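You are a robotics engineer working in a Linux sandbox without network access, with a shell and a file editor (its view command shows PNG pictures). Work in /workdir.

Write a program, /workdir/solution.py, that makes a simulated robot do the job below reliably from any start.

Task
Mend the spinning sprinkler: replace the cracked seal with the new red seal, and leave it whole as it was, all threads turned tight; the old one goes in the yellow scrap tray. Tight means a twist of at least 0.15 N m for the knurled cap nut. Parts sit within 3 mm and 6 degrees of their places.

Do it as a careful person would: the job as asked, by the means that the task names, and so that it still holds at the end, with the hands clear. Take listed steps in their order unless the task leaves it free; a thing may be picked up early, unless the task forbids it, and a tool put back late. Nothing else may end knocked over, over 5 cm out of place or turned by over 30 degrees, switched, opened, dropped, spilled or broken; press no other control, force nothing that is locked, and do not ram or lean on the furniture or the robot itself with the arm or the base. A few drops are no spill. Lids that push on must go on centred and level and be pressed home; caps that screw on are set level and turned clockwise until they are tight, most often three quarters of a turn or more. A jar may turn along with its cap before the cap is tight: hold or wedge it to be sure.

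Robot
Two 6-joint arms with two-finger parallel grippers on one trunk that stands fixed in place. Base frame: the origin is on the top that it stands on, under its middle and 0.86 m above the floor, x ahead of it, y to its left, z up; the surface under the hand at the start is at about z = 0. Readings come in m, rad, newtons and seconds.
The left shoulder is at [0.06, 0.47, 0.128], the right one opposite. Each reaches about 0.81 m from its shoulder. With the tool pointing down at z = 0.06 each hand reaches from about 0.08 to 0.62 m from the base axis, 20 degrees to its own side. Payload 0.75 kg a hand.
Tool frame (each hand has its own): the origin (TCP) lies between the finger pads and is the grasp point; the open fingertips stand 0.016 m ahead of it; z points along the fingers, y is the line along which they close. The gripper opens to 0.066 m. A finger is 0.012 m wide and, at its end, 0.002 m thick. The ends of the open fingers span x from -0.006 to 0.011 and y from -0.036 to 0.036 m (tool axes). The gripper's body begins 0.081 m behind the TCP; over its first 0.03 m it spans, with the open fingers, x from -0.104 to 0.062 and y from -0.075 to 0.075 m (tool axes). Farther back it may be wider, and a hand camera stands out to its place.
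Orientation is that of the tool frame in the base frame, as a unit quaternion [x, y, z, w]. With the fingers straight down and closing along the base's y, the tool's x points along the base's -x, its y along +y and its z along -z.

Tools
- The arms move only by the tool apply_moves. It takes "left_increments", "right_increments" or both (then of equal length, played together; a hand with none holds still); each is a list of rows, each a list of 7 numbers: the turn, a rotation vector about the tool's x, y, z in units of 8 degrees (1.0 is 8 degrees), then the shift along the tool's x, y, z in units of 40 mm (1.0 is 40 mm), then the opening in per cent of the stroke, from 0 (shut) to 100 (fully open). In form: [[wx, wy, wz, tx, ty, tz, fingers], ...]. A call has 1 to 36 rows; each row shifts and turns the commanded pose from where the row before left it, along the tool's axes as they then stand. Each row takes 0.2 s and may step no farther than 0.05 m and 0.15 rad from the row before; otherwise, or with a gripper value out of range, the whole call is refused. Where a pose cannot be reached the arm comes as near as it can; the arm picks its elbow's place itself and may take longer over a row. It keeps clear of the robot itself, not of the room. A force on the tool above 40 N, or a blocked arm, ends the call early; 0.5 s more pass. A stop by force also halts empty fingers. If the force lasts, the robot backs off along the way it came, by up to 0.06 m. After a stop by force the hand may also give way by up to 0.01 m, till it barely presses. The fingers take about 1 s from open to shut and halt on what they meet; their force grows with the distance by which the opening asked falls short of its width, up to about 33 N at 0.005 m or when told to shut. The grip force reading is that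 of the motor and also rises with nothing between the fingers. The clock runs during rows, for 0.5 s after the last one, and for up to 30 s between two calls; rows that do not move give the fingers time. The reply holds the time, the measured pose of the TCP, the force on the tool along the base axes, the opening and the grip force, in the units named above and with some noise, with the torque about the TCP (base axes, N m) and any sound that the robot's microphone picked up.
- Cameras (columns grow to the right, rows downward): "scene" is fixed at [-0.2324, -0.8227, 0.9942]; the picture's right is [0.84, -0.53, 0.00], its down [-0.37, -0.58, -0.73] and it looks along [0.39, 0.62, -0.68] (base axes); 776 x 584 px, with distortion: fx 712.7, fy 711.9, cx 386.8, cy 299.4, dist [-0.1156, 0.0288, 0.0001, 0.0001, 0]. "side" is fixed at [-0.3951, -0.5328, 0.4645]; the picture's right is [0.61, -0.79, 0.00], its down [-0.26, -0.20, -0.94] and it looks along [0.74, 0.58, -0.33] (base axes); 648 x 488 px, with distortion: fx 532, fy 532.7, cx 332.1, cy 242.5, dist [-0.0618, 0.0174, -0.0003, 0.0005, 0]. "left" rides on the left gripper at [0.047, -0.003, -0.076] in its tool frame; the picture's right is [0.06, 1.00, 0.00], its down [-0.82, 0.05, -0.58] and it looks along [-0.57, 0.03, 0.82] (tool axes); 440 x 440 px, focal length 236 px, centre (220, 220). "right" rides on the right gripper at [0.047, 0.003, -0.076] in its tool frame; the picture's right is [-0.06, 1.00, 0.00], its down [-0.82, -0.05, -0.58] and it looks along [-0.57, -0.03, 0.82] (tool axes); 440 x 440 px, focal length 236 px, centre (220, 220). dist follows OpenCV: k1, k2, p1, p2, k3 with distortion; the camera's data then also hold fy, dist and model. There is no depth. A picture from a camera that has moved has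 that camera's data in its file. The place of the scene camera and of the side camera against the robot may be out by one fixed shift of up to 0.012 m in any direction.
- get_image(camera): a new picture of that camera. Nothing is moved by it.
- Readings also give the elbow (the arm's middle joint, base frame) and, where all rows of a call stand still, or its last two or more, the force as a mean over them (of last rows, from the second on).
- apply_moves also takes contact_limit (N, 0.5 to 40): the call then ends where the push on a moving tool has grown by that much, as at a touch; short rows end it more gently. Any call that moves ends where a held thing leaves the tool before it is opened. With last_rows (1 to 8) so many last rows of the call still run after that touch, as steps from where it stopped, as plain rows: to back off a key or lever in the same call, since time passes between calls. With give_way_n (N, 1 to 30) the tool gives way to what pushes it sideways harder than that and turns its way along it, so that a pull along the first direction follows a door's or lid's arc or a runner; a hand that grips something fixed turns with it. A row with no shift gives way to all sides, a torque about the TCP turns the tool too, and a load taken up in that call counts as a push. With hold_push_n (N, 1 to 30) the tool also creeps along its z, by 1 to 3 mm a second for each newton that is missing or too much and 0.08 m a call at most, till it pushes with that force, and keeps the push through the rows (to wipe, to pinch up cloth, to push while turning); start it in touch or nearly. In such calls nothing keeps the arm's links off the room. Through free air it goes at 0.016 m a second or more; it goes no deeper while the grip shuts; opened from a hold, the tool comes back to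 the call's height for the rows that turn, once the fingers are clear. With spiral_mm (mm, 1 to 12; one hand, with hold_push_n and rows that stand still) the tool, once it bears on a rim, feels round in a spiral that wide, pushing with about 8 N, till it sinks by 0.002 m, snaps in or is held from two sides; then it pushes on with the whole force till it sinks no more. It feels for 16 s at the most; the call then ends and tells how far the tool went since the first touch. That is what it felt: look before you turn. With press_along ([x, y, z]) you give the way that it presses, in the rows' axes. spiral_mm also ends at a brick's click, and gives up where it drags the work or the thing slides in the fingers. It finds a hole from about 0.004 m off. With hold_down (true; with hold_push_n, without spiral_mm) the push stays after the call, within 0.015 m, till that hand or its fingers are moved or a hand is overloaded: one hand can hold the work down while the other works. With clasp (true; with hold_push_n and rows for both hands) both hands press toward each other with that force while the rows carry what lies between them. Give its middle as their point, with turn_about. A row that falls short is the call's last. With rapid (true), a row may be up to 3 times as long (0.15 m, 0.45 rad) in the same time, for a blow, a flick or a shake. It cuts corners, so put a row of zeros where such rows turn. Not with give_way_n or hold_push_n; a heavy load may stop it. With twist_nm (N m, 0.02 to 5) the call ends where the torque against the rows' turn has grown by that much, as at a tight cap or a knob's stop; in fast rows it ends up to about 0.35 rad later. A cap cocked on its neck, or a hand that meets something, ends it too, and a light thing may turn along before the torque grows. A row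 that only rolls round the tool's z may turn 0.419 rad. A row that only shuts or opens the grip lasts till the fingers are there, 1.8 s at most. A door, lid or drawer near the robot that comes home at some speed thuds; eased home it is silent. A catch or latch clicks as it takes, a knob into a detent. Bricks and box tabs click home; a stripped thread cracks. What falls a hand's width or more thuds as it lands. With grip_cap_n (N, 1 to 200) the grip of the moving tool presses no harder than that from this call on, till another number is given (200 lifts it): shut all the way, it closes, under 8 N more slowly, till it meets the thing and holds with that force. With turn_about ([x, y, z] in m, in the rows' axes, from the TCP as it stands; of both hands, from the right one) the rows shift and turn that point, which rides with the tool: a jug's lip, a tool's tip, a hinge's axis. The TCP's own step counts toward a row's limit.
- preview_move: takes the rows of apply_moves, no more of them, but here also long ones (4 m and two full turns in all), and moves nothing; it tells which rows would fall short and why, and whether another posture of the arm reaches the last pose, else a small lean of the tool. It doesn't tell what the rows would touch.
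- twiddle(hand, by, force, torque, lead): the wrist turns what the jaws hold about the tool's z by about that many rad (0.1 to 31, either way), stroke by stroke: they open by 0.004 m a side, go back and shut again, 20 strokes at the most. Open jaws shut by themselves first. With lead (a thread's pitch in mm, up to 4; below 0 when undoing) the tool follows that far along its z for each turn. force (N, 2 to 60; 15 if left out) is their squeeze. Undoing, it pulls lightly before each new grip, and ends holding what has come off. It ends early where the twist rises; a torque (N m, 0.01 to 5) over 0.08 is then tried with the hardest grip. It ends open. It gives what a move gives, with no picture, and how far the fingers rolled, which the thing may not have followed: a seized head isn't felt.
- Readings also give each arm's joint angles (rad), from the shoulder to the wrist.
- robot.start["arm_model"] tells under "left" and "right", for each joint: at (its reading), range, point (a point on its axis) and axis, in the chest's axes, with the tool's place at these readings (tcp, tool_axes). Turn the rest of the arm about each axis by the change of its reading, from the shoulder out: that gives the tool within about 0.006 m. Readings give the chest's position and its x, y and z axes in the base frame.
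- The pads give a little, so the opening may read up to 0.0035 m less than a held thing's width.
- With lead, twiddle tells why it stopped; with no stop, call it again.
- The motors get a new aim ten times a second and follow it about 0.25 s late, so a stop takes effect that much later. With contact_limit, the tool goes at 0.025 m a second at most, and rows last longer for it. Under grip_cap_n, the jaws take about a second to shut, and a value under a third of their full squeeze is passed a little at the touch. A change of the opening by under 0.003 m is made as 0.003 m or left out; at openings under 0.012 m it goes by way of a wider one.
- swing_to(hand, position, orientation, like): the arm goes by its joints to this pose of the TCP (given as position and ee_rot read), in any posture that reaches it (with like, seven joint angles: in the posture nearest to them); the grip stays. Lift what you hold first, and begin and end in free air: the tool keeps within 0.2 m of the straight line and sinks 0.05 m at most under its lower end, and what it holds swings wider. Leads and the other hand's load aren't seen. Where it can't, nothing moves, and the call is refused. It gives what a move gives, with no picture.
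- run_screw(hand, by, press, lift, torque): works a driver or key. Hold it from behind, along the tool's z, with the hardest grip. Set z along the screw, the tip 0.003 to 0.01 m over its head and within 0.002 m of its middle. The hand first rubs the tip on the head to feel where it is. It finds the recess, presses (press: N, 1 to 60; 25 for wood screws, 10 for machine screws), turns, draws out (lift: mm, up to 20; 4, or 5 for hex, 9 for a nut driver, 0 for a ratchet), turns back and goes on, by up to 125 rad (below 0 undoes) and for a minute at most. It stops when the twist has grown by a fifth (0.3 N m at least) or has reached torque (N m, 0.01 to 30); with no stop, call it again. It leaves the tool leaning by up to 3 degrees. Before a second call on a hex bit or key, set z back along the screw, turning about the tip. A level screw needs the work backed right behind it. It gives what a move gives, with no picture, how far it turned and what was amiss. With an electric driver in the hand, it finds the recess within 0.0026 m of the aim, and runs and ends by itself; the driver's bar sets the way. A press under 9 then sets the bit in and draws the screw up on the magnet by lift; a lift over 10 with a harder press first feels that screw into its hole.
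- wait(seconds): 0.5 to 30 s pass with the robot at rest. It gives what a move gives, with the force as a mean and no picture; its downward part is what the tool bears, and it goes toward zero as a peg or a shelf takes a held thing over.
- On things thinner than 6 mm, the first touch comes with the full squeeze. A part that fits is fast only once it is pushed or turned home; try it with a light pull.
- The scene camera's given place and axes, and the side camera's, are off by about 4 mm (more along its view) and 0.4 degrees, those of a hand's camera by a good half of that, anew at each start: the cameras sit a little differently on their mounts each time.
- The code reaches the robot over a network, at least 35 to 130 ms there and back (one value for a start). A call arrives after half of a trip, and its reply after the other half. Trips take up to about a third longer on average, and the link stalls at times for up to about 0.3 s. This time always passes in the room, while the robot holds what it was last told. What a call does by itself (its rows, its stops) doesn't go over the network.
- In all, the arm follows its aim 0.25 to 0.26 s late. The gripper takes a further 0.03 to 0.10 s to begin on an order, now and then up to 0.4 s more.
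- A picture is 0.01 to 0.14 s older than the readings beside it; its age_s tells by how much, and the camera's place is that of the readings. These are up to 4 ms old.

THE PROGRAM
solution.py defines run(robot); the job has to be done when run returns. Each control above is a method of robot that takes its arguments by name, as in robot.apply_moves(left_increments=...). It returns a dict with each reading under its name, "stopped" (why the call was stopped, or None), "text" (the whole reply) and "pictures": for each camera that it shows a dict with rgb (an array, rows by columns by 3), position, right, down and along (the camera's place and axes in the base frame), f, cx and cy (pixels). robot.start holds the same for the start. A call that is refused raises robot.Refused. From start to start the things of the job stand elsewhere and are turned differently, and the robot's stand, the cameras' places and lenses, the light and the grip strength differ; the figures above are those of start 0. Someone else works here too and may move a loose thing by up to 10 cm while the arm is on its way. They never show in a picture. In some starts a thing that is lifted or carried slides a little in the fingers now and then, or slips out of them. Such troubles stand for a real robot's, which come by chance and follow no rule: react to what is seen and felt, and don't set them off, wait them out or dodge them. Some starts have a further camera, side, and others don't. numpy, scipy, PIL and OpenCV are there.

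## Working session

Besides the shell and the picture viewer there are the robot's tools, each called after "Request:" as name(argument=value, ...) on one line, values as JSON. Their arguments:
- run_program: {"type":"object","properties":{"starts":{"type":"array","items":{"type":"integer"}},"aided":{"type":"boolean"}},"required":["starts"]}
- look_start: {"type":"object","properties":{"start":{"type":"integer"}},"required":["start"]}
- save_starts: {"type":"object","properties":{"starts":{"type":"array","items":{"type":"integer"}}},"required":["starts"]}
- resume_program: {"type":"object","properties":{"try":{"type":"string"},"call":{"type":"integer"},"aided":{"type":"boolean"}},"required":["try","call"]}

Start 0 reads:
time_s: 0.0
left_position: [0.2814, 0.0729, 0.2829]
left_ee_rot: [0.001, 1.0, 0.005, -0.003]
left_wrist_force: [0.0, -0.5, 0.4]
left_moment: [0.03, 0.0, -0.02]
left_width: 0.0661
left_grip_force: 0.0
left_joint angles: [1.063, 0.415, 0.0, 0.801, 0.0, 1.937, 1.061]
left_elbow: [0.145, 0.3171, 0.379]
right_position: [0.2908, -0.2024, 0.2847]
right_ee_rot: [0.0, 1.0, -0.004, -0.002]
right_wrist_force: [-0.5, 0.0, -0.2]
right_moment: [0.0, 0.03, 0.01]
right_width: 0.0661
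right_grip_force: 0.1
right_joint angles: [0.86, 0.002, 0.0, 1.379, -0.002, 1.768, 0.859]
right_elbow: [0.0991, -0.424, 0.4281]
chest position: [-0.0003, 0.0001, 0.1281]
chest axes: [[1.0, -0.0002, 0.0], [0.0002, 1.0, 0.0], [0.0, 0.0, 1.0]]
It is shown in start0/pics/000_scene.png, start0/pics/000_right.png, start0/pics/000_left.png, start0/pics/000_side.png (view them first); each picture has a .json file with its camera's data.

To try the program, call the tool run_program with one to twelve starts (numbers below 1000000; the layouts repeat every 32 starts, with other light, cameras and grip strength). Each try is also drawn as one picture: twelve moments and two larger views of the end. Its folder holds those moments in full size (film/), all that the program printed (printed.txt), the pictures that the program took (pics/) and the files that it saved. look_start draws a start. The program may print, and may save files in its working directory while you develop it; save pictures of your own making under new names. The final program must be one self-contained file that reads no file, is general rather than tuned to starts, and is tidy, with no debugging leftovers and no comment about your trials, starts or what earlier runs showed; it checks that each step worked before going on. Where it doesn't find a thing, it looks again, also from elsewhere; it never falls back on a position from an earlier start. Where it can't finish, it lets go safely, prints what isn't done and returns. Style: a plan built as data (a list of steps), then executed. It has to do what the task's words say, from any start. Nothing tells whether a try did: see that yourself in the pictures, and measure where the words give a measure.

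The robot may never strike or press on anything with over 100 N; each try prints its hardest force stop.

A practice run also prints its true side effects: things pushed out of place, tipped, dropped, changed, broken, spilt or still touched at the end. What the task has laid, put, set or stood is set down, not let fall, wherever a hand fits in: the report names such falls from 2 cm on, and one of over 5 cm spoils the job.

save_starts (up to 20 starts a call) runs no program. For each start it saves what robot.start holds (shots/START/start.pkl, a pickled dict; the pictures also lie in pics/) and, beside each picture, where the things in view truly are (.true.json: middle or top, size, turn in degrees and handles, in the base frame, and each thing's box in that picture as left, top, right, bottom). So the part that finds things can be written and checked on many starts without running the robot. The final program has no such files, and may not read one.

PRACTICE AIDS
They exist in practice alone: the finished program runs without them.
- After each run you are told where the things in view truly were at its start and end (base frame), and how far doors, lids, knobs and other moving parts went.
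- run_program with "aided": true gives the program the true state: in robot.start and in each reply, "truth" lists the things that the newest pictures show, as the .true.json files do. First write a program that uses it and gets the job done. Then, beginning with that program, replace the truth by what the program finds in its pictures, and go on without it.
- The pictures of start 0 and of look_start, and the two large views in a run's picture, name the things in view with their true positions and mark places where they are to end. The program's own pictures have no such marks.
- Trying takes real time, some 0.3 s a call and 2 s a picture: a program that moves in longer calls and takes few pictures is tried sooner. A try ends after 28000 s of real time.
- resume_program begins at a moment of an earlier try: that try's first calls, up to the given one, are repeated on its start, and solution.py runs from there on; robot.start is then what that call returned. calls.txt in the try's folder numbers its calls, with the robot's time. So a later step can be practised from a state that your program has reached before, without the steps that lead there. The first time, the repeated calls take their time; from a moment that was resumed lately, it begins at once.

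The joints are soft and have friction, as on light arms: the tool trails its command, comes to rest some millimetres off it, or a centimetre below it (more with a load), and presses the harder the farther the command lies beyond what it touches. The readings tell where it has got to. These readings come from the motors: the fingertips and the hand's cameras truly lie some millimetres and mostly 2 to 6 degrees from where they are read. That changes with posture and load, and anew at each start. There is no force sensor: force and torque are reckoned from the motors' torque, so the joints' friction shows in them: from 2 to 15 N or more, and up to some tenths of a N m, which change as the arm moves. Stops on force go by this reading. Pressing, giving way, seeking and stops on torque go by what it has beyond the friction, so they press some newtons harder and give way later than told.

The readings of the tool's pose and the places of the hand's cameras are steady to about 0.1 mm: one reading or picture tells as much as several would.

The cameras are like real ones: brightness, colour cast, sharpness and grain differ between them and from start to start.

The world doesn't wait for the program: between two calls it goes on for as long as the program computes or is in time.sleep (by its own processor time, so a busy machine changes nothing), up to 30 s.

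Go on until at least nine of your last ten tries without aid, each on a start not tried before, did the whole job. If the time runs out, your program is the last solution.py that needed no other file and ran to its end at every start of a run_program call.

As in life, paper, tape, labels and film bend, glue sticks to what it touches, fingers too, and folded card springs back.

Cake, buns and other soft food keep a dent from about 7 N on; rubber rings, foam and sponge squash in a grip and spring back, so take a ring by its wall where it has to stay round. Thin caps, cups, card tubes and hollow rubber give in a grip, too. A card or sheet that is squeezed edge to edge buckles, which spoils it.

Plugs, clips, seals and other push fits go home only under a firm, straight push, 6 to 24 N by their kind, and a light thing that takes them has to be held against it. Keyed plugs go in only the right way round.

```bash
cd /workdir && ls -laR . | head -60 && nproc && python3 -V && cat start0/pics/*.json
```

```text
.:
total 16
drwxr-xr-x  4 agent agent 4096 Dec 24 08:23 .
drwxr-xr-x 22 root  root  4096 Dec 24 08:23 ..
drwxr-xr-x  2 agent agent 4096 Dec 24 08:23 pics
drwxr-xr-x  3 agent agent 4096 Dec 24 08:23 start0

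./pics:
total 8
drwxr-xr-x 2 agent agent 4096 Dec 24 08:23 .
drwxr-xr-x 4 agent agent 4096 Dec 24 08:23 ..

./start0:
total 12
drwxr-xr-x 3 agent agent 4096 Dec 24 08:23 .
drwxr-xr-x 4 agent agent 4096 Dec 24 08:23 ..
drwxr-xr-x 2 agent agent 4096 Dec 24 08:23 pics

./start0/pics:
total 1872
drwxr-xr-x 2 agent agent   4096 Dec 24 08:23 .
drwxr-xr-x 3 agent agent   4096 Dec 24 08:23 ..
-rw-r--r-- 1 agent agent    195 Jan  1  1970 000_left.json
-rw-r--r-- 1 agent agent 318067 Jan  1  1970 000_left.png
-rw-r--r-- 1 agent agent    200 Jan  1  1970 000_right.json
-rw-r--r-- 1 agent agent 322873 Jan  1  1970 000_right.png
-rw-r--r-- 1 agent agent    276 Jan  1  1970 000_scene.json
-rw-r--r-- 1 agent agent 767579 Jan  1  1970 000_scene.png
-rw-r--r-- 1 agent agent    277 Jan  1  1970 000_side.json
-rw-r--r-- 1 agent agent 476281 Jan  1  1970 000_side.png
2
Python 3.13.15
{"position": [0.2341, 0.0696, 0.3588], "right": [-0.06, 0.9981, 0.0096], "down": [0.8202, 0.0437, 0.5703], "along": [0.5689, 0.042, -0.8214], "f": 236.4, "cx": 220.0, "cy": 220.0, "age_s": 0.043}{"position": [0.2436, -0.199, 0.3605], "right": [0.0581, 0.9983, -0.0069], "down": [0.8193, -0.0437, 0.5716], "along": [0.5704, -0.0388, -0.8205], "f": 236.4, "cx": 220.0, "cy": 220.0, "age_s": 0.025}{"position": [-0.2324, -0.8227, 0.9942], "right": [0.845, -0.5348, 0.0], "down": [-0.3653, -0.5771, -0.7304], "along": [0.3906, 0.6172, -0.683], "f": 712.7, "cx": 386.8, "cy": 299.4, "fy": 711.9, "dist": [-0.1156, 0.0288, 0.0001, 0.0001, 0], "model": "radial", "age_s": 0.033}{"position": [-0.3951, -0.5328, 0.4645], "right": [0.6144, -0.789, 0.0], "down": [-0.2597, -0.2022, -0.9443], "along": [0.745, 0.5802, -0.3291], "f": 532.0, "cx": 332.1, "cy": 242.5, "fy": 532.7, "dist": [-0.0618, 0.0174, -0.0003, 0.0005, 0], "model": "radial",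 "age_s": 0.041}
```

View /workdir/start0/pics/000_scene.png

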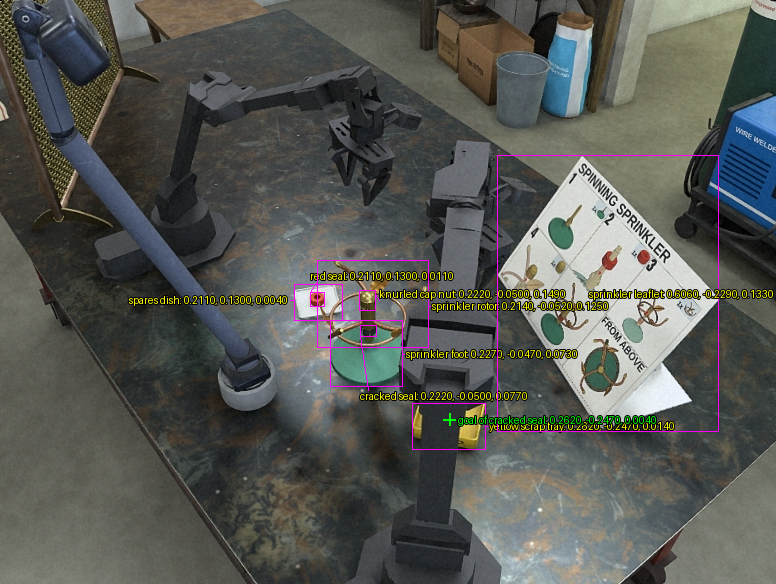

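View /workdir/start0/pics/000_right.png

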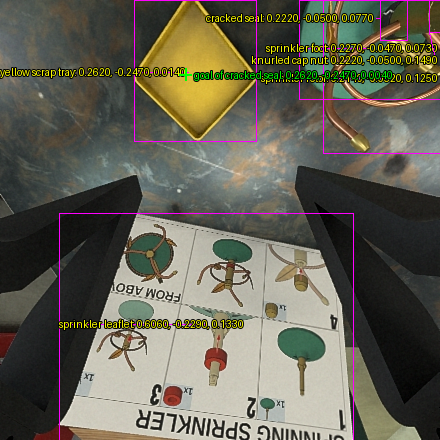

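View /workdir/start0/pics/000_left.png

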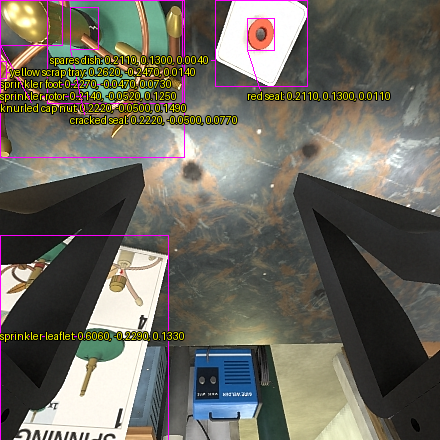

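View /workdir/start0/pics/000_side.png

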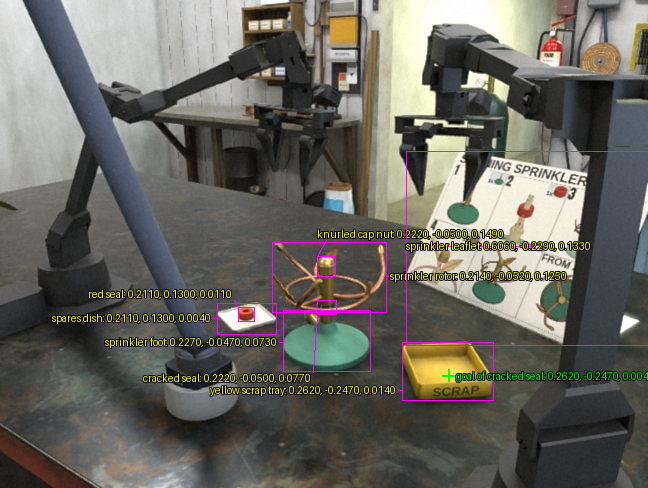

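Request:
save_starts(starts=[0,1,2,3,4,5,6,7,8,9,10,11,12,13,14,15,16,17,18,19])

```text
shots/0: start.pkl, pics/000_scene.true.json, pics/000_right.true.json, pics/000_left.true.json, pics/000_side.true.json
shots/1: start.pkl, pics/000_scene.true.json, pics/000_right.true.json, pics/000_left.true.json, pics/000_side.true.json
shots/2: start.pkl, pics/000_scene.true.json, pics/000_right.true.json, pics/000_left.true.json, pics/000_side.true.json
shots/3: start.pkl, pics/000_scene.true.json, pics/000_right.true.json, pics/000_left.true.json, pics/000_side.true.json
shots/4: start.pkl, pics/000_scene.true.json, pics/000_right.true.json, pics/000_left.true.json, pics/000_side.true.json
shots/5: start.pkl, pics/000_scene.true.json, pics/000_right.true.json, pics/000_left.true.json, pics/000_side.true.json
shots/6: start.pkl, pics/000_scene.true.json, pics/000_right.true.json, pics/000_left.true.json, pics/000_side.true.json
shots/7: start.pkl, pics/000_scene.true.json, pics/000_right.true.json, pics/000_left.true.json, pics/000_side.true.json
shots/8: start.pkl, pics/000_scene.true.json, pics/000_right.true.json, pics/000_left.true.json, pics/000_side.true.json
shots/9: start.pkl, pics/000_scene.true.json, pics/000_right.true.json, pics/000_left.true.json, pics/000_side.true.json
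shots/10: start.pkl, pics/000_scene.true.json, pics/000_right.true.json, pics/000_left.true.json, pics/000_side.true.json
shots/11: start.pkl, pics/000_scene.true.json, pics/000_right.true.json, pics/000_left.true.json, pics/000_side.true.json
shots/12: start.pkl, pics/000_scene.true.json, pics/000_right.true.json, pics/000_left.true.json, pics/000_side.true.json
shots/13: start.pkl, pics/000_scene.true.json, pics/000_right.true.json, pics/000_left.true.json, pics/000_side.true.json
shots/14: start.pkl, pics/000_scene.true.json, pics/000_right.true.json, pics/000_left.true.json, pics/000_side.true.json
shots/15: start.pkl, pics/000_scene.true.json, pics/000_right.true.json, pics/000_left.true.json, pics/000_side.true.json
shots/16: start.pkl, pics/000_scene.true.json, pics/000_right.true.json, pics/000_left.true.json, pics/000_side.true.json
shots/17: start.pkl, pics/000_scene.true.json, pics/000_right.true.json, pics/000_left.true.json, pics/000_side.true.json
shots/18: start.pkl, pics/000_scene.true.json, pics/000_right.true.json, pics/000_left.true.json, pics/000_side.true.json
shots/19: start.pkl, pics/000_scene.true.json, pics/000_right.true.json, pics/000_left.true.json, pics/000_side.true.json
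```

Request:
save_starts(starts=[20,21,22,23,24,25,26,27,28,29,30,31])

```text
shots/20: start.pkl, pics/000_scene.true.json, pics/000_right.true.json, pics/000_left.true.json, pics/000_side.true.json
shots/21: start.pkl, pics/000_scene.true.json, pics/000_right.true.json, pics/000_left.true.json, pics/000_side.true.json
shots/22: start.pkl, pics/000_scene.true.json, pics/000_right.true.json, pics/000_left.true.json, pics/000_side.true.json
shots/23: start.pkl, pics/000_scene.true.json, pics/000_right.true.json, pics/000_left.true.json, pics/000_side.true.json
shots/24: start.pkl, pics/000_scene.true.json, pics/000_right.true.json, pics/000_left.true.json, pics/000_side.true.json
shots/25: start.pkl, pics/000_scene.true.json, pics/000_right.true.json, pics/000_left.true.json, pics/000_side.true.json
shots/26: start.pkl, pics/000_scene.true.json, pics/000_right.true.json, pics/000_left.true.json, pics/000_side.true.json
shots/27: start.pkl, pics/000_scene.true.json, pics/000_right.true.json, pics/000_left.true.json, pics/000_side.true.json
shots/28: start.pkl, pics/000_scene.true.json, pics/000_right.true.json, pics/000_left.true.json, pics/000_side.true.json
shots/29: start.pkl, pics/000_scene.true.json, pics/000_right.true.json, pics/000_left.true.json, pics/000_side.true.json
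shots/30: start.pkl, pics/000_scene.true.json, pics/000_right.true.json, pics/000_left.true.json, pics/000_side.true.json
shots/31: start.pkl, pics/000_scene.true.json, pics/000_right.true.json, pics/000_left.true.json, pics/000_side.true.json
```

```bash
cd /workdir && ls shots/0 shots/0/pics && cat shots/0/pics/000_scene.true.json && python3 -c "
import pickle
d=pickle.load(open('shots/0/start.pkl','rb'))
for k,v in d.items():
    if k=='pictures':
        for c,p in v.items(): print(c,{a:(b if a!='rgb' else b.shape) for a,b in p.items()})
    else: print(k,':',v)
"; pip list 2>/dev/null
```

```text
shots/0:
pics
start.pkl

shots/0/pics:
000_left.json
000_left.png
000_left.true.json
000_right.json
000_right.png
000_right.true.json
000_scene.json
000_scene.png
000_scene.true.json
000_side.json
000_side.png
000_side.true.json
{"time_s": 0.0, "things": [{"name": "sprinkler foot", "centre": [0.227, -0.047, 0.073], "size": [0.144, 0.155, 0.146], "yaw": -63.0, "tilt": 0, "foot_top_z": [0.0, 0.146], "box": [330, 320, 402, 386]}, {"name": "red seal", "centre": [0.211, 0.13, 0.011], "size": [0.029, 0.028, 0.014], "yaw": -109.0, "tilt": 0, "foot_top_z": [0.004, 0.018], "box": [310, 292, 324, 306]}, {"name": "sprinkler rotor", "centre": [0.214, -0.052, 0.125], "size": [0.187, 0.191, 0.083], "yaw": -63.0, "tilt": 0, "foot_top_z": [0.084, 0.167], "box": [317, 260, 428, 347]}, {"name": "knurled cap nut", "centre": [0.222, -0.05, 0.149], "size": [0.028, 0.027, 0.026], "yaw": -63.0, "tilt": 0, "foot_top_z": [0.136, 0.162], "box": [359, 290, 375, 310]}, {"name": "cracked seal", "centre": [0.222, -0.05, 0.077], "size": [0.029, 0.028, 0.014], "yaw": -63.0, "tilt": 0, "foot_top_z": [0.07, 0.084], "box": [360, 325, 376, 336]}, {"name": "yellow scrap tray", "top": [0.262, -0.247, 0.004],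 "size": [0.1, 0.1], "yaw": -47.0}, {"name": "yellow scrap tray", "centre": [0.262, -0.247, 0.014], "size": [0.11, 0.11, 0.028], "yaw": -47.0, "tilt": 0, "foot_top_z": [0.0, 0.028], "box": [412, 403, 485, 449]}, {"name": "spares dish", "centre": [0.211, 0.13, 0.004], "size": [0.085, 0.085, 0.008], "yaw": -109.0, "tilt": 0, "foot_top_z": [0.0, 0.008], "box": [294, 284, 342, 320]}, {"name": "sprinkler leaflet", "centre": [0.606, -0.229, 0.133], "size": [0.42, 0.193, 0.265], "yaw": -105.0, "tilt": 0, "foot_top_z": [0.0, 0.265], "box": [497, 155, 718, 431]}]}stopped : None
text : time_s: 0.0
left_position: [0.2814, 0.0729, 0.2829]
left_ee_rot: [0.001, 1.0, 0.005, -0.003]
left_wrist_force: [0.0, -0.5, 0.4]
left_moment: [0.03, 0.0, -0.02]
left_width: 0.0661
left_grip_force: 0.0
left_joint angles: [1.063, 0.415, 0.0, 0.801, 0.0, 1.937, 1.061]
left_elbow: [0.145, 0.3171, 0.379]
right_position: [0.2908, -0.2024, 0.2847]
right_ee_rot: [0.0, 1.0, -0.004, -0.002]
right_wrist_force: [-0.5, 0.0, -0.2]
right_moment: [0.0, 0.03, 0.01]
right_width: 0.0661
right_grip_force: 0.1
right_joint angles: [0.86, 0.002, 0.0, 1.379, -0.002, 1.768, 0.859]
right_elbow: [0.0991, -0.424, 0.4281]
chest position: [-0.0003, 0.0001, 0.1281]
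chest axes: [[1.0, -0.0002, 0.0], [0.0002, 1.0, 0.0], [0.0, 0.0, 1.0]]
time_s : 0.0
left_position : [0.2814, 0.0729, 0.2829]
left_ee_rot : [0.001, 1.0, 0.005, -0.003]
left_wrist_force : [0.0, -0.5, 0.4]
left_moment : [0.03, 0.0, -0.02]
left_width : 0.0661
left_grip_force : 0.0
left_joint angles : [1.063, 0.415, 0.0, 0.801, 0.0, 1.937, 1.061]
left_elbow : [0.145, 0.3171, 0.379]
right_position : [0.2908, -0.2024, 0.2847]
right_ee_rot : [0.0, 1.0, -0.004, -0.002]
right_wrist_force : [-0.5, 0.0, -0.2]
right_moment : [0.0, 0.03, 0.01]
right_width : 0.0661
right_grip_force : 0.1
right_joint angles : [0.86, 0.002, 0.0, 1.379, -0.002, 1.768, 0.859]
right_elbow : [0.0991, -0.424, 0.4281]
chest position : [-0.0003, 0.0001, 0.1281]
chest axes : [[1.0, -0.0002, 0.0], [0.0002, 1.0, 0.0], [0.0, 0.0, 1.0]]
scene {'position': array([-0.2324, -0.8227,  0.9942]), 'right': array([ 0.845 , -0.5348,  0.    ]), 'down': array([-0.3653, -0.5771, -0.7304]), 'along': array([ 0.3906,  0.6172, -0.683 ]), 'f': 712.7, 'cx': 386.8, 'cy': 299.4, 'fy': 711.9, 'dist': array([-1.156e-01,  2.880e-02,  1.000e-04,  1.000e-04,  0.000e+00]), 'model': 'radial', 'age_s': 0.033, 'rgb': (584, 776, 3)}
right {'position': array([ 0.2436, -0.199 ,  0.3605]), 'right': array([ 0.0581,  0.9983, -0.0069]), 'down': array([ 0.8193, -0.0437,  0.5716]), 'along': array([ 0.5704, -0.0388, -0.8205]), 'f': 236.4, 'cx': 220.0, 'cy': 220.0, 'age_s': 0.025, 'rgb': (440, 440, 3)}
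left {'position': array([0.2341, 0.0696, 0.3588]), 'right': array([-0.06  ,  0.9981,  0.0096]), 'down': array([0.8202, 0.0437, 0.5703]), 'along': array([ 0.5689,  0.042 , -0.8214]), 'f': 236.4, 'cx': 220.0, 'cy': 220.0, 'age_s': 0.043, 'rgb': (440, 440, 3)}
side {'position': array([-0.3951, -0.5328,  0.4645]), 'right': array([ 0.6144, -0.789 ,  0.    ]), 'down': array([-0.2597, -0.2022, -0.9443]), 'along': array([ 0.745 ,  0.5802, -0.3291]), 'f': 532.0, 'cx': 332.1, 'cy': 242.5, 'fy': 532.7, 'dist': array([-0.0618,  0.0174, -0.0003,  0.0005,  0.    ]), 'model': 'radial', 'age_s': 0.041, 'rgb': (488, 648, 3)}
arm_model : {'left': {'at': [1.06238, 0.41469, 0.0, 0.80128, 0.00035, 1.93697, 1.06081], 'range': [[-3.05433, 3.05433], [-1.81514, 1.22173], [0.0, 0.0], [0.03491, 3.10669], [-3.05433, 3.05433], [-1.8326, 2.19911], [-3.05433, 3.05433]], 'point': [[0.06, 0.47, -0.048], [0.06, 0.47, 0.0], [0.06, 0.47, 0.0], [0.1454, 0.3168, 0.2506], [0.2367, 0.153, 0.3201], [0.2823, 0.0711, 0.3549], [0.2817, 0.0721, 0.2501]], 'axis': [[0.0, 0.0, -1.0], [0.8735, 0.4868, 0.0], [0.0, 0.0, 0.0], [0.8735, 0.4868, 0.0], [-0.4565, 0.8191, -0.3475], [0.8736, 0.4867, -0.0003], [0.0058, -0.0098, 0.9999]], 'slides': [False, False, False, False, False, False, False], 'tcp': [0.2812, 0.073, 0.1551], 'tool_axes': [[-1.0, 0.001, 0.0051], [0.001, 1.0, 0.0098], [-0.0051, 0.0098, -0.9999]]}, 'right': {'at': [0.85975, 0.00262, 0.0, 1.37829, -0.00105, 1.76837, 0.85783], 'range': [[-3.05433, 3.05433], [-1.81514, 1.22173], [0.0, 0.0], [0.03491, 3.10669], [-3.05433, 3.05433], [-1.8326, 2.19911], [-3.05433, 3.05433]], 'point': [[0.06, -0.47, -0.048], [0.06, -0.47, 0.0], [0.06, -0.47, 0.0], [0.0994, -0.4243, 0.2999], [0.2275, -0.2755, 0.3377], [0.2916, -0.2011, 0.3565], [0.2912, -0.2018, 0.2518]], 'axis': [[0.0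, 0.0, 1.0], [-0.7577, 0.6526, 0.0], [0.0, 0.0, 0.0], [-0.7577, 0.6526, 0.0], [0.6409, 0.744, 0.1889], [-0.7575, 0.6528, -0.0011], [-0.0041, -0.0064, -1.0]], 'slides': [False, False, False, False, False, False, False], 'tcp': [0.2909, -0.2024, 0.1568], 'tool_axes': [[-1.0, -0.0009, 0.0033], [-0.0009, 1.0, -0.0064], [-0.0033, -0.0064, -1.0]]}}
```

```bash
cd /workdir && cat > tab.py <<'E'
import json,pickle,numpy as np
for s in range(32):
    d=pickle.load(open(f'shots/{s}/start.pkl','rb'))
    T={}
    for c in d['pictures']:
        for t in json.load(open(f'shots/{s}/pics/000_{c}.true.json'))['things']:
            if 'centre' in t: T[t['name']]=t
    print(s,list(d['pictures']), d['pictures']['scene']['position'], d['pictures']['scene']['rgb'].shape, d['pictures']['left']['f'],d['left_position'],d['right_position'],d['arm_model']['left']['point'][0],d['chest position'])
    for n,t in T.items(): print('    ',n,t['centre'],t['size'],t['yaw'],t['foot_top_z'])
E
python3 tab.py | head -120; python3 -c "
import cv2,scipy,numpy;print(cv2.__version__,scipy.__version__,numpy.__version__)
import importlib
for m in ['torch','sklearn','mujoco','matplotlib','numba','skimage']:
    try: importlib.import_module(m);print(m,'yes')
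    except Exception as e: print(m,'no')"; which gcc g++ cc; free -g
```

```text
0 ['scene', 'right', 'left', 'side'] [-0.2324 -0.8227  0.9942] (584, 776, 3) 236.4 [0.2814, 0.0729, 0.2829] [0.2908, -0.2024, 0.2847] [0.06, 0.47, -0.048] [-0.0003, 0.0001, 0.1281]
     sprinkler foot [0.227, -0.047, 0.073] [0.144, 0.155, 0.146] -63.0 [0.0, 0.146]
     red seal [0.211, 0.13, 0.011] [0.029, 0.028, 0.014] -109.0 [0.004, 0.018]
     sprinkler rotor [0.214, -0.052, 0.125] [0.187, 0.191, 0.083] -63.0 [0.084, 0.167]
     knurled cap nut [0.222, -0.05, 0.149] [0.028, 0.027, 0.026] -63.0 [0.136, 0.162]
     cracked seal [0.222, -0.05, 0.077] [0.029, 0.028, 0.014] -63.0 [0.07, 0.084]
     yellow scrap tray [0.262, -0.247, 0.014] [0.11, 0.11, 0.028] -47.0 [0.0, 0.028]
     spares dish [0.211, 0.13, 0.004] [0.085, 0.085, 0.008] -109.0 [0.0, 0.008]
     sprinkler leaflet [0.606, -0.229, 0.133] [0.42, 0.193, 0.265] -105.0 [0.0, 0.265]
1 ['scene', 'right', 'left', 'side'] [-0.6749  0.7163  1.0449] (584, 776, 3) 236.4 [0.3969, 0.4705, 0.2796] [0.2862, -0.2092, 0.2848] [0.06, 0.47, -0.048] [-0.0001, 0.0001, 0.1281]
     sprinkler foot [0.204, -0.055, 0.073] [0.144, 0.155, 0.146] -91.0 [0.0, 0.146]
     red seal [0.104, 0.095, 0.011] [0.029, 0.028, 0.014] -83.0 [0.004, 0.018]
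     sprinkler rotor [0.191, -0.053, 0.125] [0.187, 0.191, 0.083] -91.0 [0.084, 0.167]
     knurled cap nut [0.199, -0.055, 0.149] [0.028, 0.027, 0.026] -91.0 [0.136, 0.162]
     cracked seal [0.199, -0.055, 0.077] [0.029, 0.028, 0.014] -91.0 [0.07, 0.084]
     yellow scrap tray [0.204, -0.224, 0.014] [0.11, 0.11, 0.028] -59.0 [0.0, 0.028]
     sprinkler leaflet [0.469, -0.332, 0.133] [0.42, 0.193, 0.265] -75.0 [0.0, 0.265]
2 ['scene', 'right', 'left', 'side'] [-0.4323 -0.4784  0.6949] (584, 776, 3) 236.4 [0.3003, 0.4698, 0.3261] [0.271, -0.2276, 0.3274] [0.06, 0.47, -0.048] [-0.0001, -0.0002, 0.1279]
     sprinkler foot [0.144, -0.047, 0.073] [0.144, 0.155, 0.146] -84.0 [0.0, 0.146]
     red seal [0.208, 0.166, 0.011] [0.029, 0.028, 0.014] -78.0 [0.004, 0.018]
     sprinkler rotor [0.13, -0.047, 0.125] [0.187, 0.191, 0.083] -84.0 [0.084, 0.167]
     knurled cap nut [0.138, -0.047, 0.149] [0.028, 0.027, 0.026] -84.0 [0.136, 0.162]
     cracked seal [0.138, -0.047, 0.077] [0.029, 0.028, 0.014] -84.0 [0.07, 0.084]
     sprinkler leaflet [0.441, -0.157, 0.133] [0.42, 0.193, 0.265] -92.0 [0.0, 0.265]
     yellow scrap tray [0.258, -0.253, 0.014] [0.11, 0.11, 0.028] -93.0 [0.0, 0.028]
3 ['scene', 'right', 'left', 'side'] [-0.1988  0.3604  0.7835] (584, 776, 3) 236.4 [0.2849, 0.0583, 0.2825] [0.3027, -0.1832, 0.2841] [0.06, 0.47, -0.048] [-0.0, -0.0003, 0.128]
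     sprinkler foot [0.192, -0.023, 0.073] [0.144, 0.155, 0.146] -94.0 [0.0, 0.146]
     red seal [0.154, 0.151, 0.011] [0.029, 0.028, 0.014] -106.0 [0.004, 0.018]
     sprinkler rotor [0.178, -0.02, 0.125] [0.187, 0.191, 0.083] -94.0 [0.084, 0.167]
     knurled cap nut [0.186, -0.022, 0.149] [0.028, 0.027, 0.026] -94.0 [0.136, 0.162]
     cracked seal [0.186, -0.022, 0.077] [0.029, 0.028, 0.014] -94.0 [0.07, 0.084]
     sprinkler leaflet [0.464, -0.111, 0.133] [0.42, 0.193, 0.265] -84.0 [0.0, 0.265]
     yellow scrap tray [0.222, -0.249, 0.014] [0.11, 0.11, 0.028] -109.0 [0.0, 0.028]
     spares dish [0.154, 0.151, 0.004] [0.085, 0.085, 0.008] -106.0 [0.0, 0.008]
4 ['scene', 'right', 'left', 'side'] [-0.285   0.5921  1.0327] (584, 776, 3) 236.4 [0.2866, 0.0471, 0.2826] [0.2883, -0.2052, 0.2838] [0.06, 0.47, -0.048] [0.0, -0.0001, 0.128]
     sprinkler foot [0.33, -0.039, 0.073] [0.144, 0.155, 0.146] -105.0 [0.0, 0.146]
     red seal [0.145, 0.05, 0.011] [0.029, 0.028, 0.014] -116.0 [0.004, 0.018]
     sprinkler rotor [0.318, -0.034, 0.125] [0.187, 0.191, 0.083] -105.0 [0.084, 0.167]
     knurled cap nut [0.325, -0.037, 0.149] [0.028, 0.027, 0.026] -105.0 [0.136, 0.162]
     cracked seal [0.325, -0.037, 0.077] [0.029, 0.028, 0.014] -105.0 [0.07, 0.084]
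     yellow scrap tray [0.229, -0.224, 0.014] [0.11, 0.11, 0.028] -116.0 [0.0, 0.028]
     spares dish [0.145, 0.05, 0.004] [0.085, 0.085, 0.008] -116.0 [0.0, 0.008]
     sprinkler leaflet [0.611, -0.139, 0.133] [0.42, 0.193, 0.265] -91.0 [0.0, 0.265]
5 ['scene', 'right', 'left', 'side'] [-0.4832 -0.3807  1.0807] (584, 776, 3) 236.4 [0.2804, 0.0749, 0.2827] [0.302, -0.1851, 0.2841] [0.06, 0.47, -0.048] [-0.0, -0.0001, 0.1279]
     sprinkler foot [0.172, -0.038, 0.073] [0.144, 0.155, 0.146] -81.0 [0.0, 0.146]
     red seal [0.154, 0.169, 0.011] [0.029, 0.028, 0.014] -70.0 [0.004, 0.018]
     sprinkler rotor [0.159, -0.038, 0.125] [0.187, 0.191, 0.083] -81.0 [0.084, 0.167]
     knurled cap nut [0.167, -0.039, 0.149] [0.028, 0.027, 0.026] -81.0 [0.136, 0.162]
     cracked seal [0.167, -0.039, 0.077] [0.029, 0.028, 0.014] -81.0 [0.07, 0.084]
     sprinkler leaflet [0.502, -0.149, 0.133] [0.42, 0.193, 0.265] -111.0 [0.0, 0.265]
     yellow scrap tray [0.16, -0.2, 0.014] [0.11, 0.11, 0.028] -92.0 [0.0, 0.028]
     spares dish [0.154, 0.169, 0.004] [0.085, 0.085, 0.008] -70.0 [0.0, 0.008]
6 ['scene', 'right', 'left', 'side'] [-0.5961 -0.6035  0.9643] (584, 776, 3) 236.4 [0.397, 0.4692, 0.2804] [0.2849, -0.2104, 0.2847] [0.06, 0.47, -0.048] [0.0001, -0.0001, 0.128]
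     sprinkler foot [0.175, -0.053, 0.073] [0.144, 0.155, 0.146] -74.0 [0.0, 0.146]
     red seal [0.228, 0.131, 0.011] [0.029, 0.028, 0.014] -90.0 [0.004, 0.018]
     sprinkler rotor [0.162, -0.056, 0.125] [0.187, 0.191, 0.083] -74.0 [0.084, 0.167]
     knurled cap nut [0.17, -0.055, 0.149] [0.028, 0.027, 0.026] -74.0 [0.136, 0.162]
     cracked seal [0.17, -0.055, 0.077] [0.029, 0.028, 0.014] -74.0 [0.07, 0.084]
     sprinkler leaflet [0.438, -0.153, 0.133] [0.42, 0.193, 0.265] -103.0 [0.0, 0.265]
     yellow scrap tray [0.175, -0.267, 0.014] [0.11, 0.11, 0.028] -54.0 [0.0, 0.028]
7 ['scene', 'right', 'left', 'side'] [-0.158   0.3053  0.8754] (584, 776, 3) 236.4 [0.2803, 0.0769, 0.2831] [0.3043, -0.1817, 0.2836] [0.06, 0.47, -0.048] [0.0001, 0.0001, 0.1278]
     sprinkler foot [0.193, -0.045, 0.073] [0.144, 0.155, 0.146] -81.0 [0.0, 0.146]
     red seal [0.191, 0.155, 0.011] [0.029, 0.028, 0.014] -55.0 [0.004, 0.018]
     sprinkler rotor [0.18, -0.046, 0.125] [0.187, 0.191, 0.083] -81.0 [0.084, 0.167]
     knurled cap nut [0.188, -0.046, 0.149] [0.028, 0.027, 0.026] -81.0 [0.136, 0.162]
     cracked seal [0.188, -0.046, 0.077] [0.029, 0.028, 0.014] -81.0 [0.07, 0.084]
     sprinkler leaflet [0.459, -0.275, 0.133] [0.42, 0.193, 0.265] -84.0 [0.0, 0.265]
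     yellow scrap tray [0.227, -0.238, 0.014] [0.11, 0.11, 0.028] -74.0 [0.0, 0.028]
     spares dish [0.191, 0.155, 0.004] [0.085, 0.085, 0.008] -55.0 [0.0, 0.008]
8 ['scene', 'right', 'left', 'side'] [-0.0973 -0.5743  0.9101] (584, 776, 3) 236.4 [0.2844, 0.0573, 0.2827] [0.3109, -0.1697, 0.3085] [0.06, 0.47, -0.048] [0.0001, 0.0001, 0.1278]
     sprinkler foot [0.341, -0.043, 0.073] [0.144, 0.155, 0.146] -88.0 [0.0, 0.146]
     red seal [0.04, 0.128, 0.011] [0.029, 0.028, 0.014] -115.0 [0.004, 0.018]
     sprinkler rotor [0.327, -0.042, 0.125] [0.187, 0.191, 0.083] -88.0 [0.084, 0.167]
     knurled cap nut [0.336, -0.043, 0.149] [0.028, 0.027, 0.026] -88.0 [0.136, 0.162]
     cracked seal [0.336, -0.043, 0.077] [0.029, 0.028, 0.014] -88.0 [0.07, 0.084]
     yellow scrap tray [0.307, -0.236, 0.014] [0.11, 0.11, 0.028] -76.0 [0.0, 0.028]
     sprinkler leaflet [0.591, -0.221, 0.133] [0.42, 0.193, 0.265] -101.0 [0.0, 0.265]
     spares dish [0.04, 0.128, 0.004] [0.085, 0.085, 0.008] -115.0 [0.0, 0.008]
9 ['scene', 'right', 'left', 'side'] [-0.6567  0.6114  1.4274] (584, 776, 3) 236.4 [0.2703, 0.1057, 0.2831] [0.3216, -0.1489, 0.2834] [0.06, 0.47, -0.048] [0.0, 0.0001, 0.1282]
     sprinkler foot [0.304, 0.022, 0.073] [0.144, 0.155, 0.146] -84.0 [0.0, 0.146]
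     red seal [0.085, 0.098, 0.011] [0.029, 0.028, 0.014] -94.0 [0.004, 0.018]
     sprinkler rotor [0.29, 0.022, 0.125] [0.187, 0.191, 0.083] -84.0 [0.084, 0.167]
     knurled cap nut [0.298, 0.021, 0.149] [0.028, 0.027, 0.026] -84.0 [0.136, 0.162]
     cracked seal [0.298, 0.021, 0.077] [0.029, 0.028, 0.014] -84.0 [0.07, 0.084]
     sprinkler leaflet [0.491, -0.358, 0.133] [0.42, 0.193, 0.265] -76.0 [0.0, 0.265]
     spares dish [0.085, 0.098, 0.004] [0.085, 0.085, 0.008] -94.0 [0.0, 0.008]
     yellow scrap tray [0.106, -0.185, 0.014] [0.11, 0.11, 0.028] -110.0 [0.0, 0.028]
10 ['scene', 'right', 'left', 'side'] [-0.2311  0.8336  1.1629] (584, 776, 3) 236.4 [0.397, 0.4698, 0.28] [0.3839, -0.3851, 0.2843] [0.06, 0.47, -0.048] [0.0, 0.0001, 0.1279]
     sprinkler foot [0.158, -0.092, 0.073] [0.144, 0.155, 0.146] -93.0 [0.0, 0.146]
     red seal [0.24, 0.083, 0.011] [0.029, 0.028, 0.014] -57.0 [0.004, 0.018]
     sprinkler rotor [0.145, -0.089, 0.125] [0.187, 0.191, 0.083] -93.0 [0.084, 0.167]
     knurled cap nut [0.152, -0.091, 0.149] [0.028, 0.027, 0.026] -93.0 [0.136, 0.162]
     cracked seal [0.152, -0.091, 0.077] [0.029, 0.028, 0.014] -93.0 [0.07, 0.084]
     sprinkler leaflet [0.61, -0.227, 0.133] [0.42, 0.193, 0.265] -96.0 [0.0, 0.265]
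     yellow scrap tray [0.222, -0.27, 0.014] [0.11, 0.11, 0.028] -111.0 [0.0, 0.028]
11 ['scene', 'right', 'left', 'side'] [-0.4309 -0.7057  1.1009] (584, 776, 3) 236.4 [0.3966, 0.4698, 0.2775] [0.3008, -0.1862, 0.2841] [0.06, 0.47, -0.048] [0.0, 0.0, 0.1279]
     sprinkler foot [0.179, -0.034, 0.073] [0.144, 0.155, 0.146] -80.0 [0.0, 0.146]
     red seal [0.206, 0.159, 0.011] [0.029, 0.028, 0.014] -116.0 [0.004, 0.018]
     sprinkler rotor [0.166, -0.035, 0.125] [0.187, 0.191, 0.083] -80.0 [0.084, 0.167]
     knurled cap nut [0.174, -0.035, 0.149] [0.028, 0.027, 0.026] -80.0 [0.136, 0.162]
     cracked seal [0.174, -0.035, 0.077] [0.029, 0.028, 0.014] -80.0 [0.07, 0.084]
     yellow scrap tray [0.164, -0.243, 0.014] [0.11, 0.11, 0.028] -62.0 [0.0, 0.028]
     sprinkler leaflet [0.603, -0.248, 0.133] [0.42, 0.193, 0.265] -95.0 [0.0, 0.265]
12 ['scene', 'right', 'left', 'side'] [-0.3547  0.3523  1.0141] (584, 776, 3) 236.4 [0.3971, 0.4707, 0.2806] [0.3104, -0.2806, 0.2842] [0.06, 0.47, -0.048] [0.0001, -0.0001, 0.128]
     sprinkler foot [0.223, -0.088, 0.073] [0.144, 0.155, 0.146] -83.0 [0.0, 0.146]
     red seal [0.134, 0.077, 0.011] [0.029, 0.028, 0.014] -89.0 [0.004, 0.018]
     sprinkler rotor [0.209, -0.088, 0.125] [0.187, 0.191, 0.083] -83.0 [0.084, 0.167]
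     knurled cap nut [0.217, -0.089, 0.149] [0.028, 0.027, 0.026] -83.0 [0.136, 0.162]
     cracked seal [0.217, -0.089, 0.077] [0.029, 0.028, 0.014] -83.0 [0.07, 0.084]
     sprinkler leaflet [0.454, -0.372, 0.133] [0.42, 0.193, 0.265] -84.0 [0.0, 0.265]
     yellow scrap tray [0.218, -0.272, 0.014] [0.11, 0.11, 0.028] -84.0 [0.0, 0.028]
13 ['scene', 'right', 'left', 'side'] [-0.2547  0.3912  1.0047] (584, 776, 3) 236.4 [0.3968, 0.4704, 0.2809] [0.3475, -0.4467, 0.2853] [0.06, 0.47, -0.048] [-0.0002, -0.0001, 0.1279]
     sprinkler foot [0.312, -0.123, 0.073] [0.144, 0.155, 0.146] -94.0 [0.0, 0.146]
     red seal [0.146, -0.05, 0.011] [0.029, 0.028, 0.014] -83.0 [0.004, 0.018]
     sprinkler rotor [0.299, -0.12, 0.125] [0.187, 0.191, 0.083] -94.0 [0.084, 0.167]
     knurled cap nut [0.307, -0.122, 0.149] [0.028, 0.027, 0.026] -94.0 [0.136, 0.162]
     cracked seal [0.307, -0.122, 0.077] [0.029, 0.028, 0.014] -94.0 [0.07, 0.084]
     yellow scrap tray [0.309, -0.284, 0.014] [0.11, 0.11, 0.028] -75.0 [0.0, 0.028]
     sprinkler leaflet [0.561, -0.255, 0.133] [0.42, 0.193, 0.265] -82.0 [0.0, 0.265]
14 ['scene', 'right', 'left', 'side'] [-0.5925 -0.952   1.2556] (584, 776, 3) 236.4 [0.3278, 0.1358, 0.2827] [0.3125, -0.1664, 0.283] [0.06, 0.47, -0.048] [0.0001, 0.0001, 0.1279]
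4.12.0 1.16.1 2.3.5
torch no
sklearn no
mujoco yes
matplotlib no
numba no
skimage no
               total        used        free      shared  buff/cache   available
Mem:               3           0           3           0           0           3
Swap:              0           0           0Traceback (most recent call last):
  File "/workdir/tab.py", line 9, in <module>
    for n,t in T.items(): print('    ',n,t['centre'],t['size'],t['yaw'],t['foot_top_z'])
                          ~~~~~^^^^^^^^^^^^^^^^^^^^^^^^^^^^^^^^^^^^^^^^^^^^^^^^^^^^^^^^^
BrokenPipeError: [Errno 32] Broken pipe
which: no gcc in (/usr/local/sbin:/usr/local/bin:/usr/sbin:/usr/bin:/sbin:/bin)
which: no g++ in (/usr/local/sbin:/usr/local/bin:/usr/sbin:/usr/bin:/sbin:/bin)
which: no cc in (/usr/local/sbin:/usr/local/bin:/usr/sbin:/usr/bin:/sbin:/bin)
```

```bash
cd /workdir && cat > tab.py <<'E'
import json,pickle,numpy as np
for s in range(32):
    d=pickle.load(open(f'shots/{s}/start.pkl','rb'))
    T={}
    for c in d['pictures']:
        for t in json.load(open(f'shots/{s}/pics/000_{c}.true.json'))['things']:
            if 'centre' in t: T[t['name']]=t
    g=lambda n:(str(T[n]['centre'][:2])+' %d'%T[n]['yaw']) if n in T else '-'
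    print(s,len(d['pictures']),'nut',g('knurled cap nut'),'rot',T['sprinkler rotor']['yaw'],'red',g('red seal'),'tray',g('yellow scrap tray'),'leaf',g('sprinkler leaflet'),[n for n in T if n not in ('sprinkler foot','red seal','sprinkler rotor','knurled cap nut','cracked seal','yellow scrap tray','spares dish','sprinkler leaflet')], T['sprinkler rotor']['size'])
E
python3 tab.py; python3 - <<'E'
from PIL import Image
for k in range(2):
    W=Image.new('RGB',(4*500,4*376))
    for i in range(16):
        W.paste(Image.open(f'/workdir/shots/{k*16+i}/pics/000_scene.png').resize((500,376)),((i%4)*500,(i//4)*376))
    W.save(f'/workdir/m{k}.png')
E
```

```text
0 4 nut [0.222, -0.05] -63 rot -63.0 red [0.211, 0.13] -109 tray [0.262, -0.247] -47 leaf [0.606, -0.229] -105 [] [0.187, 0.191, 0.083]
1 4 nut [0.199, -0.055] -91 rot -91.0 red [0.104, 0.095] -83 tray [0.204, -0.224] -59 leaf [0.469, -0.332] -75 [] [0.187, 0.191, 0.083]
2 4 nut [0.138, -0.047] -84 rot -84.0 red [0.208, 0.166] -78 tray [0.258, -0.253] -93 leaf [0.441, -0.157] -92 [] [0.187, 0.191, 0.083]
3 4 nut [0.186, -0.022] -94 rot -94.0 red [0.154, 0.151] -106 tray [0.222, -0.249] -109 leaf [0.464, -0.111] -84 [] [0.187, 0.191, 0.083]
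4 4 nut [0.325, -0.037] -105 rot -105.0 red [0.145, 0.05] -116 tray [0.229, -0.224] -116 leaf [0.611, -0.139] -91 [] [0.187, 0.191, 0.083]
5 4 nut [0.167, -0.039] -81 rot -81.0 red [0.154, 0.169] -70 tray [0.16, -0.2] -92 leaf [0.502, -0.149] -111 [] [0.187, 0.191, 0.083]
6 4 nut [0.17, -0.055] -74 rot -74.0 red [0.228, 0.131] -90 tray [0.175, -0.267] -54 leaf [0.438, -0.153] -103 [] [0.187, 0.191, 0.083]
7 4 nut [0.188, -0.046] -81 rot -81.0 red [0.191, 0.155] -55 tray [0.227, -0.238] -74 leaf [0.459, -0.275] -84 [] [0.187, 0.191, 0.083]
8 4 nut [0.336, -0.043] -88 rot -88.0 red [0.04, 0.128] -115 tray [0.307, -0.236] -76 leaf [0.591, -0.221] -101 [] [0.187, 0.191, 0.083]
9 4 nut [0.298, 0.021] -84 rot -84.0 red [0.085, 0.098] -94 tray [0.106, -0.185] -110 leaf [0.491, -0.358] -76 [] [0.187, 0.191, 0.083]
10 4 nut [0.152, -0.091] -93 rot -93.0 red [0.24, 0.083] -57 tray [0.222, -0.27] -111 leaf [0.61, -0.227] -96 [] [0.187, 0.191, 0.083]
11 4 nut [0.174, -0.035] -80 rot -80.0 red [0.206, 0.159] -116 tray [0.164, -0.243] -62 leaf [0.603, -0.248] -95 [] [0.187, 0.191, 0.083]
12 4 nut [0.217, -0.089] -83 rot -83.0 red [0.134, 0.077] -89 tray [0.218, -0.272] -84 leaf [0.454, -0.372] -84 [] [0.187, 0.191, 0.083]
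13 4 nut [0.307, -0.122] -94 rot -94.0 red [0.146, -0.05] -83 tray [0.309, -0.284] -75 leaf [0.561, -0.255] -82 [] [0.187, 0.191, 0.083]
14 4 nut [0.277, -0.01] -89 rot -89.0 red [0.208, 0.142] -62 tray [0.224, -0.254] -112 leaf [0.608, -0.211] -96 [] [0.187, 0.191, 0.083]
15 4 nut [0.235, -0.061] -84 rot -84.0 red [0.152, 0.1] -57 tray [0.205, -0.256] -106 leaf [0.569, -0.276] -89 [] [0.187, 0.191, 0.083]
16 4 nut [0.164, -0.048] -73 rot -73.0 red [0.212, 0.121] -77 tray [0.259, -0.243] -85 leaf [0.509, -0.287] -112 [] [0.187, 0.191, 0.083]
17 4 nut [0.331, -0.088] -71 rot -71.0 red [0.174, 0.038] -94 tray [0.22, -0.28] -96 leaf [0.617, -0.197] -90 [] [0.187, 0.191, 0.083]
18 4 nut [0.157, -0.035] -103 rot -103.0 red [0.245, 0.141] -60 tray [0.107, -0.227] -93 leaf [0.546, -0.148] -87 [] [0.187, 0.191, 0.083]
19 4 nut [0.325, -0.05] -65 rot -65.0 red [0.056, 0.13] -86 tray [0.074, -0.121] -95 leaf [0.596, -0.165] -79 [] [0.187, 0.191, 0.083]
20 4 nut [0.133, -0.023] -89 rot -89.0 red [0.215, 0.131] -58 tray [0.161, -0.233] -120 leaf [0.587, -0.203] -104 [] [0.187, 0.191, 0.083]
21 4 nut [0.169, 0.036] 73 rot 73.0 red [0.101, -0.146] 84 tray [0.002, 0.215] 99 leaf - [] [0.187, 0.191, 0.083]
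22 4 nut [0.165, -0.038] -83 rot -83.0 red [0.163, 0.143] -77 tray [0.193, -0.274] -118 leaf [0.576, -0.27] -112 [] [0.187, 0.191, 0.083]
23 4 nut [0.178, -0.043] -110 rot -110.0 red [0.144, 0.14] -62 tray [0.218, -0.258] -45 leaf [0.495, -0.252] -78 [] [0.187, 0.191, 0.083]
24 4 nut [0.194, 0.1] 89 rot 89.0 red [0.107, -0.105] 110 tray [0.058, 0.282] 73 leaf - [] [0.187, 0.191, 0.083]
25 4 nut [0.156, -0.04] -79 rot -79.0 red [0.263, 0.14] -77 tray [0.156, -0.247] -103 leaf [0.568, -0.314] -111 [] [0.187, 0.191, 0.083]
26 4 nut [0.208, 0.044] 116 rot 116.0 red [0.226, -0.126] 101 tray [0.198, 0.232] 85 leaf - [] [0.187, 0.191, 0.083]
27 4 nut [0.145, -0.06] -93 rot -93.0 red [0.118, 0.16] -71 tray [0.154, -0.26] -113 leaf [0.508, -0.29] -93 [] [0.187, 0.191, 0.083]
28 4 nut [0.319, 0.004] -84 rot -84.0 red [0.168, 0.079] -100 tray [0.152, -0.133] -108 leaf [0.45, -0.346] -100 [] [0.187, 0.191, 0.083]
29 4 nut [0.321, -0.033] -47 rot -47.0 red [0.136, 0.115] -86 tray [0.063, -0.168] -68 leaf [0.588, -0.217] -94 [] [0.187, 0.191, 0.083]
30 4 nut [0.348, 0.012] -90 rot -90.0 red [0.208, 0.163] -79 tray [0.112, -0.122] -113 leaf [0.593, -0.263] -95 [] [0.187, 0.191, 0.083]
31 4 nut [0.299, 0.116] -75 rot -75.0 red [0.037, 0.126] -73 tray - leaf [0.547, -0.353] -98 [] [0.187, 0.191, 0.083]
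```

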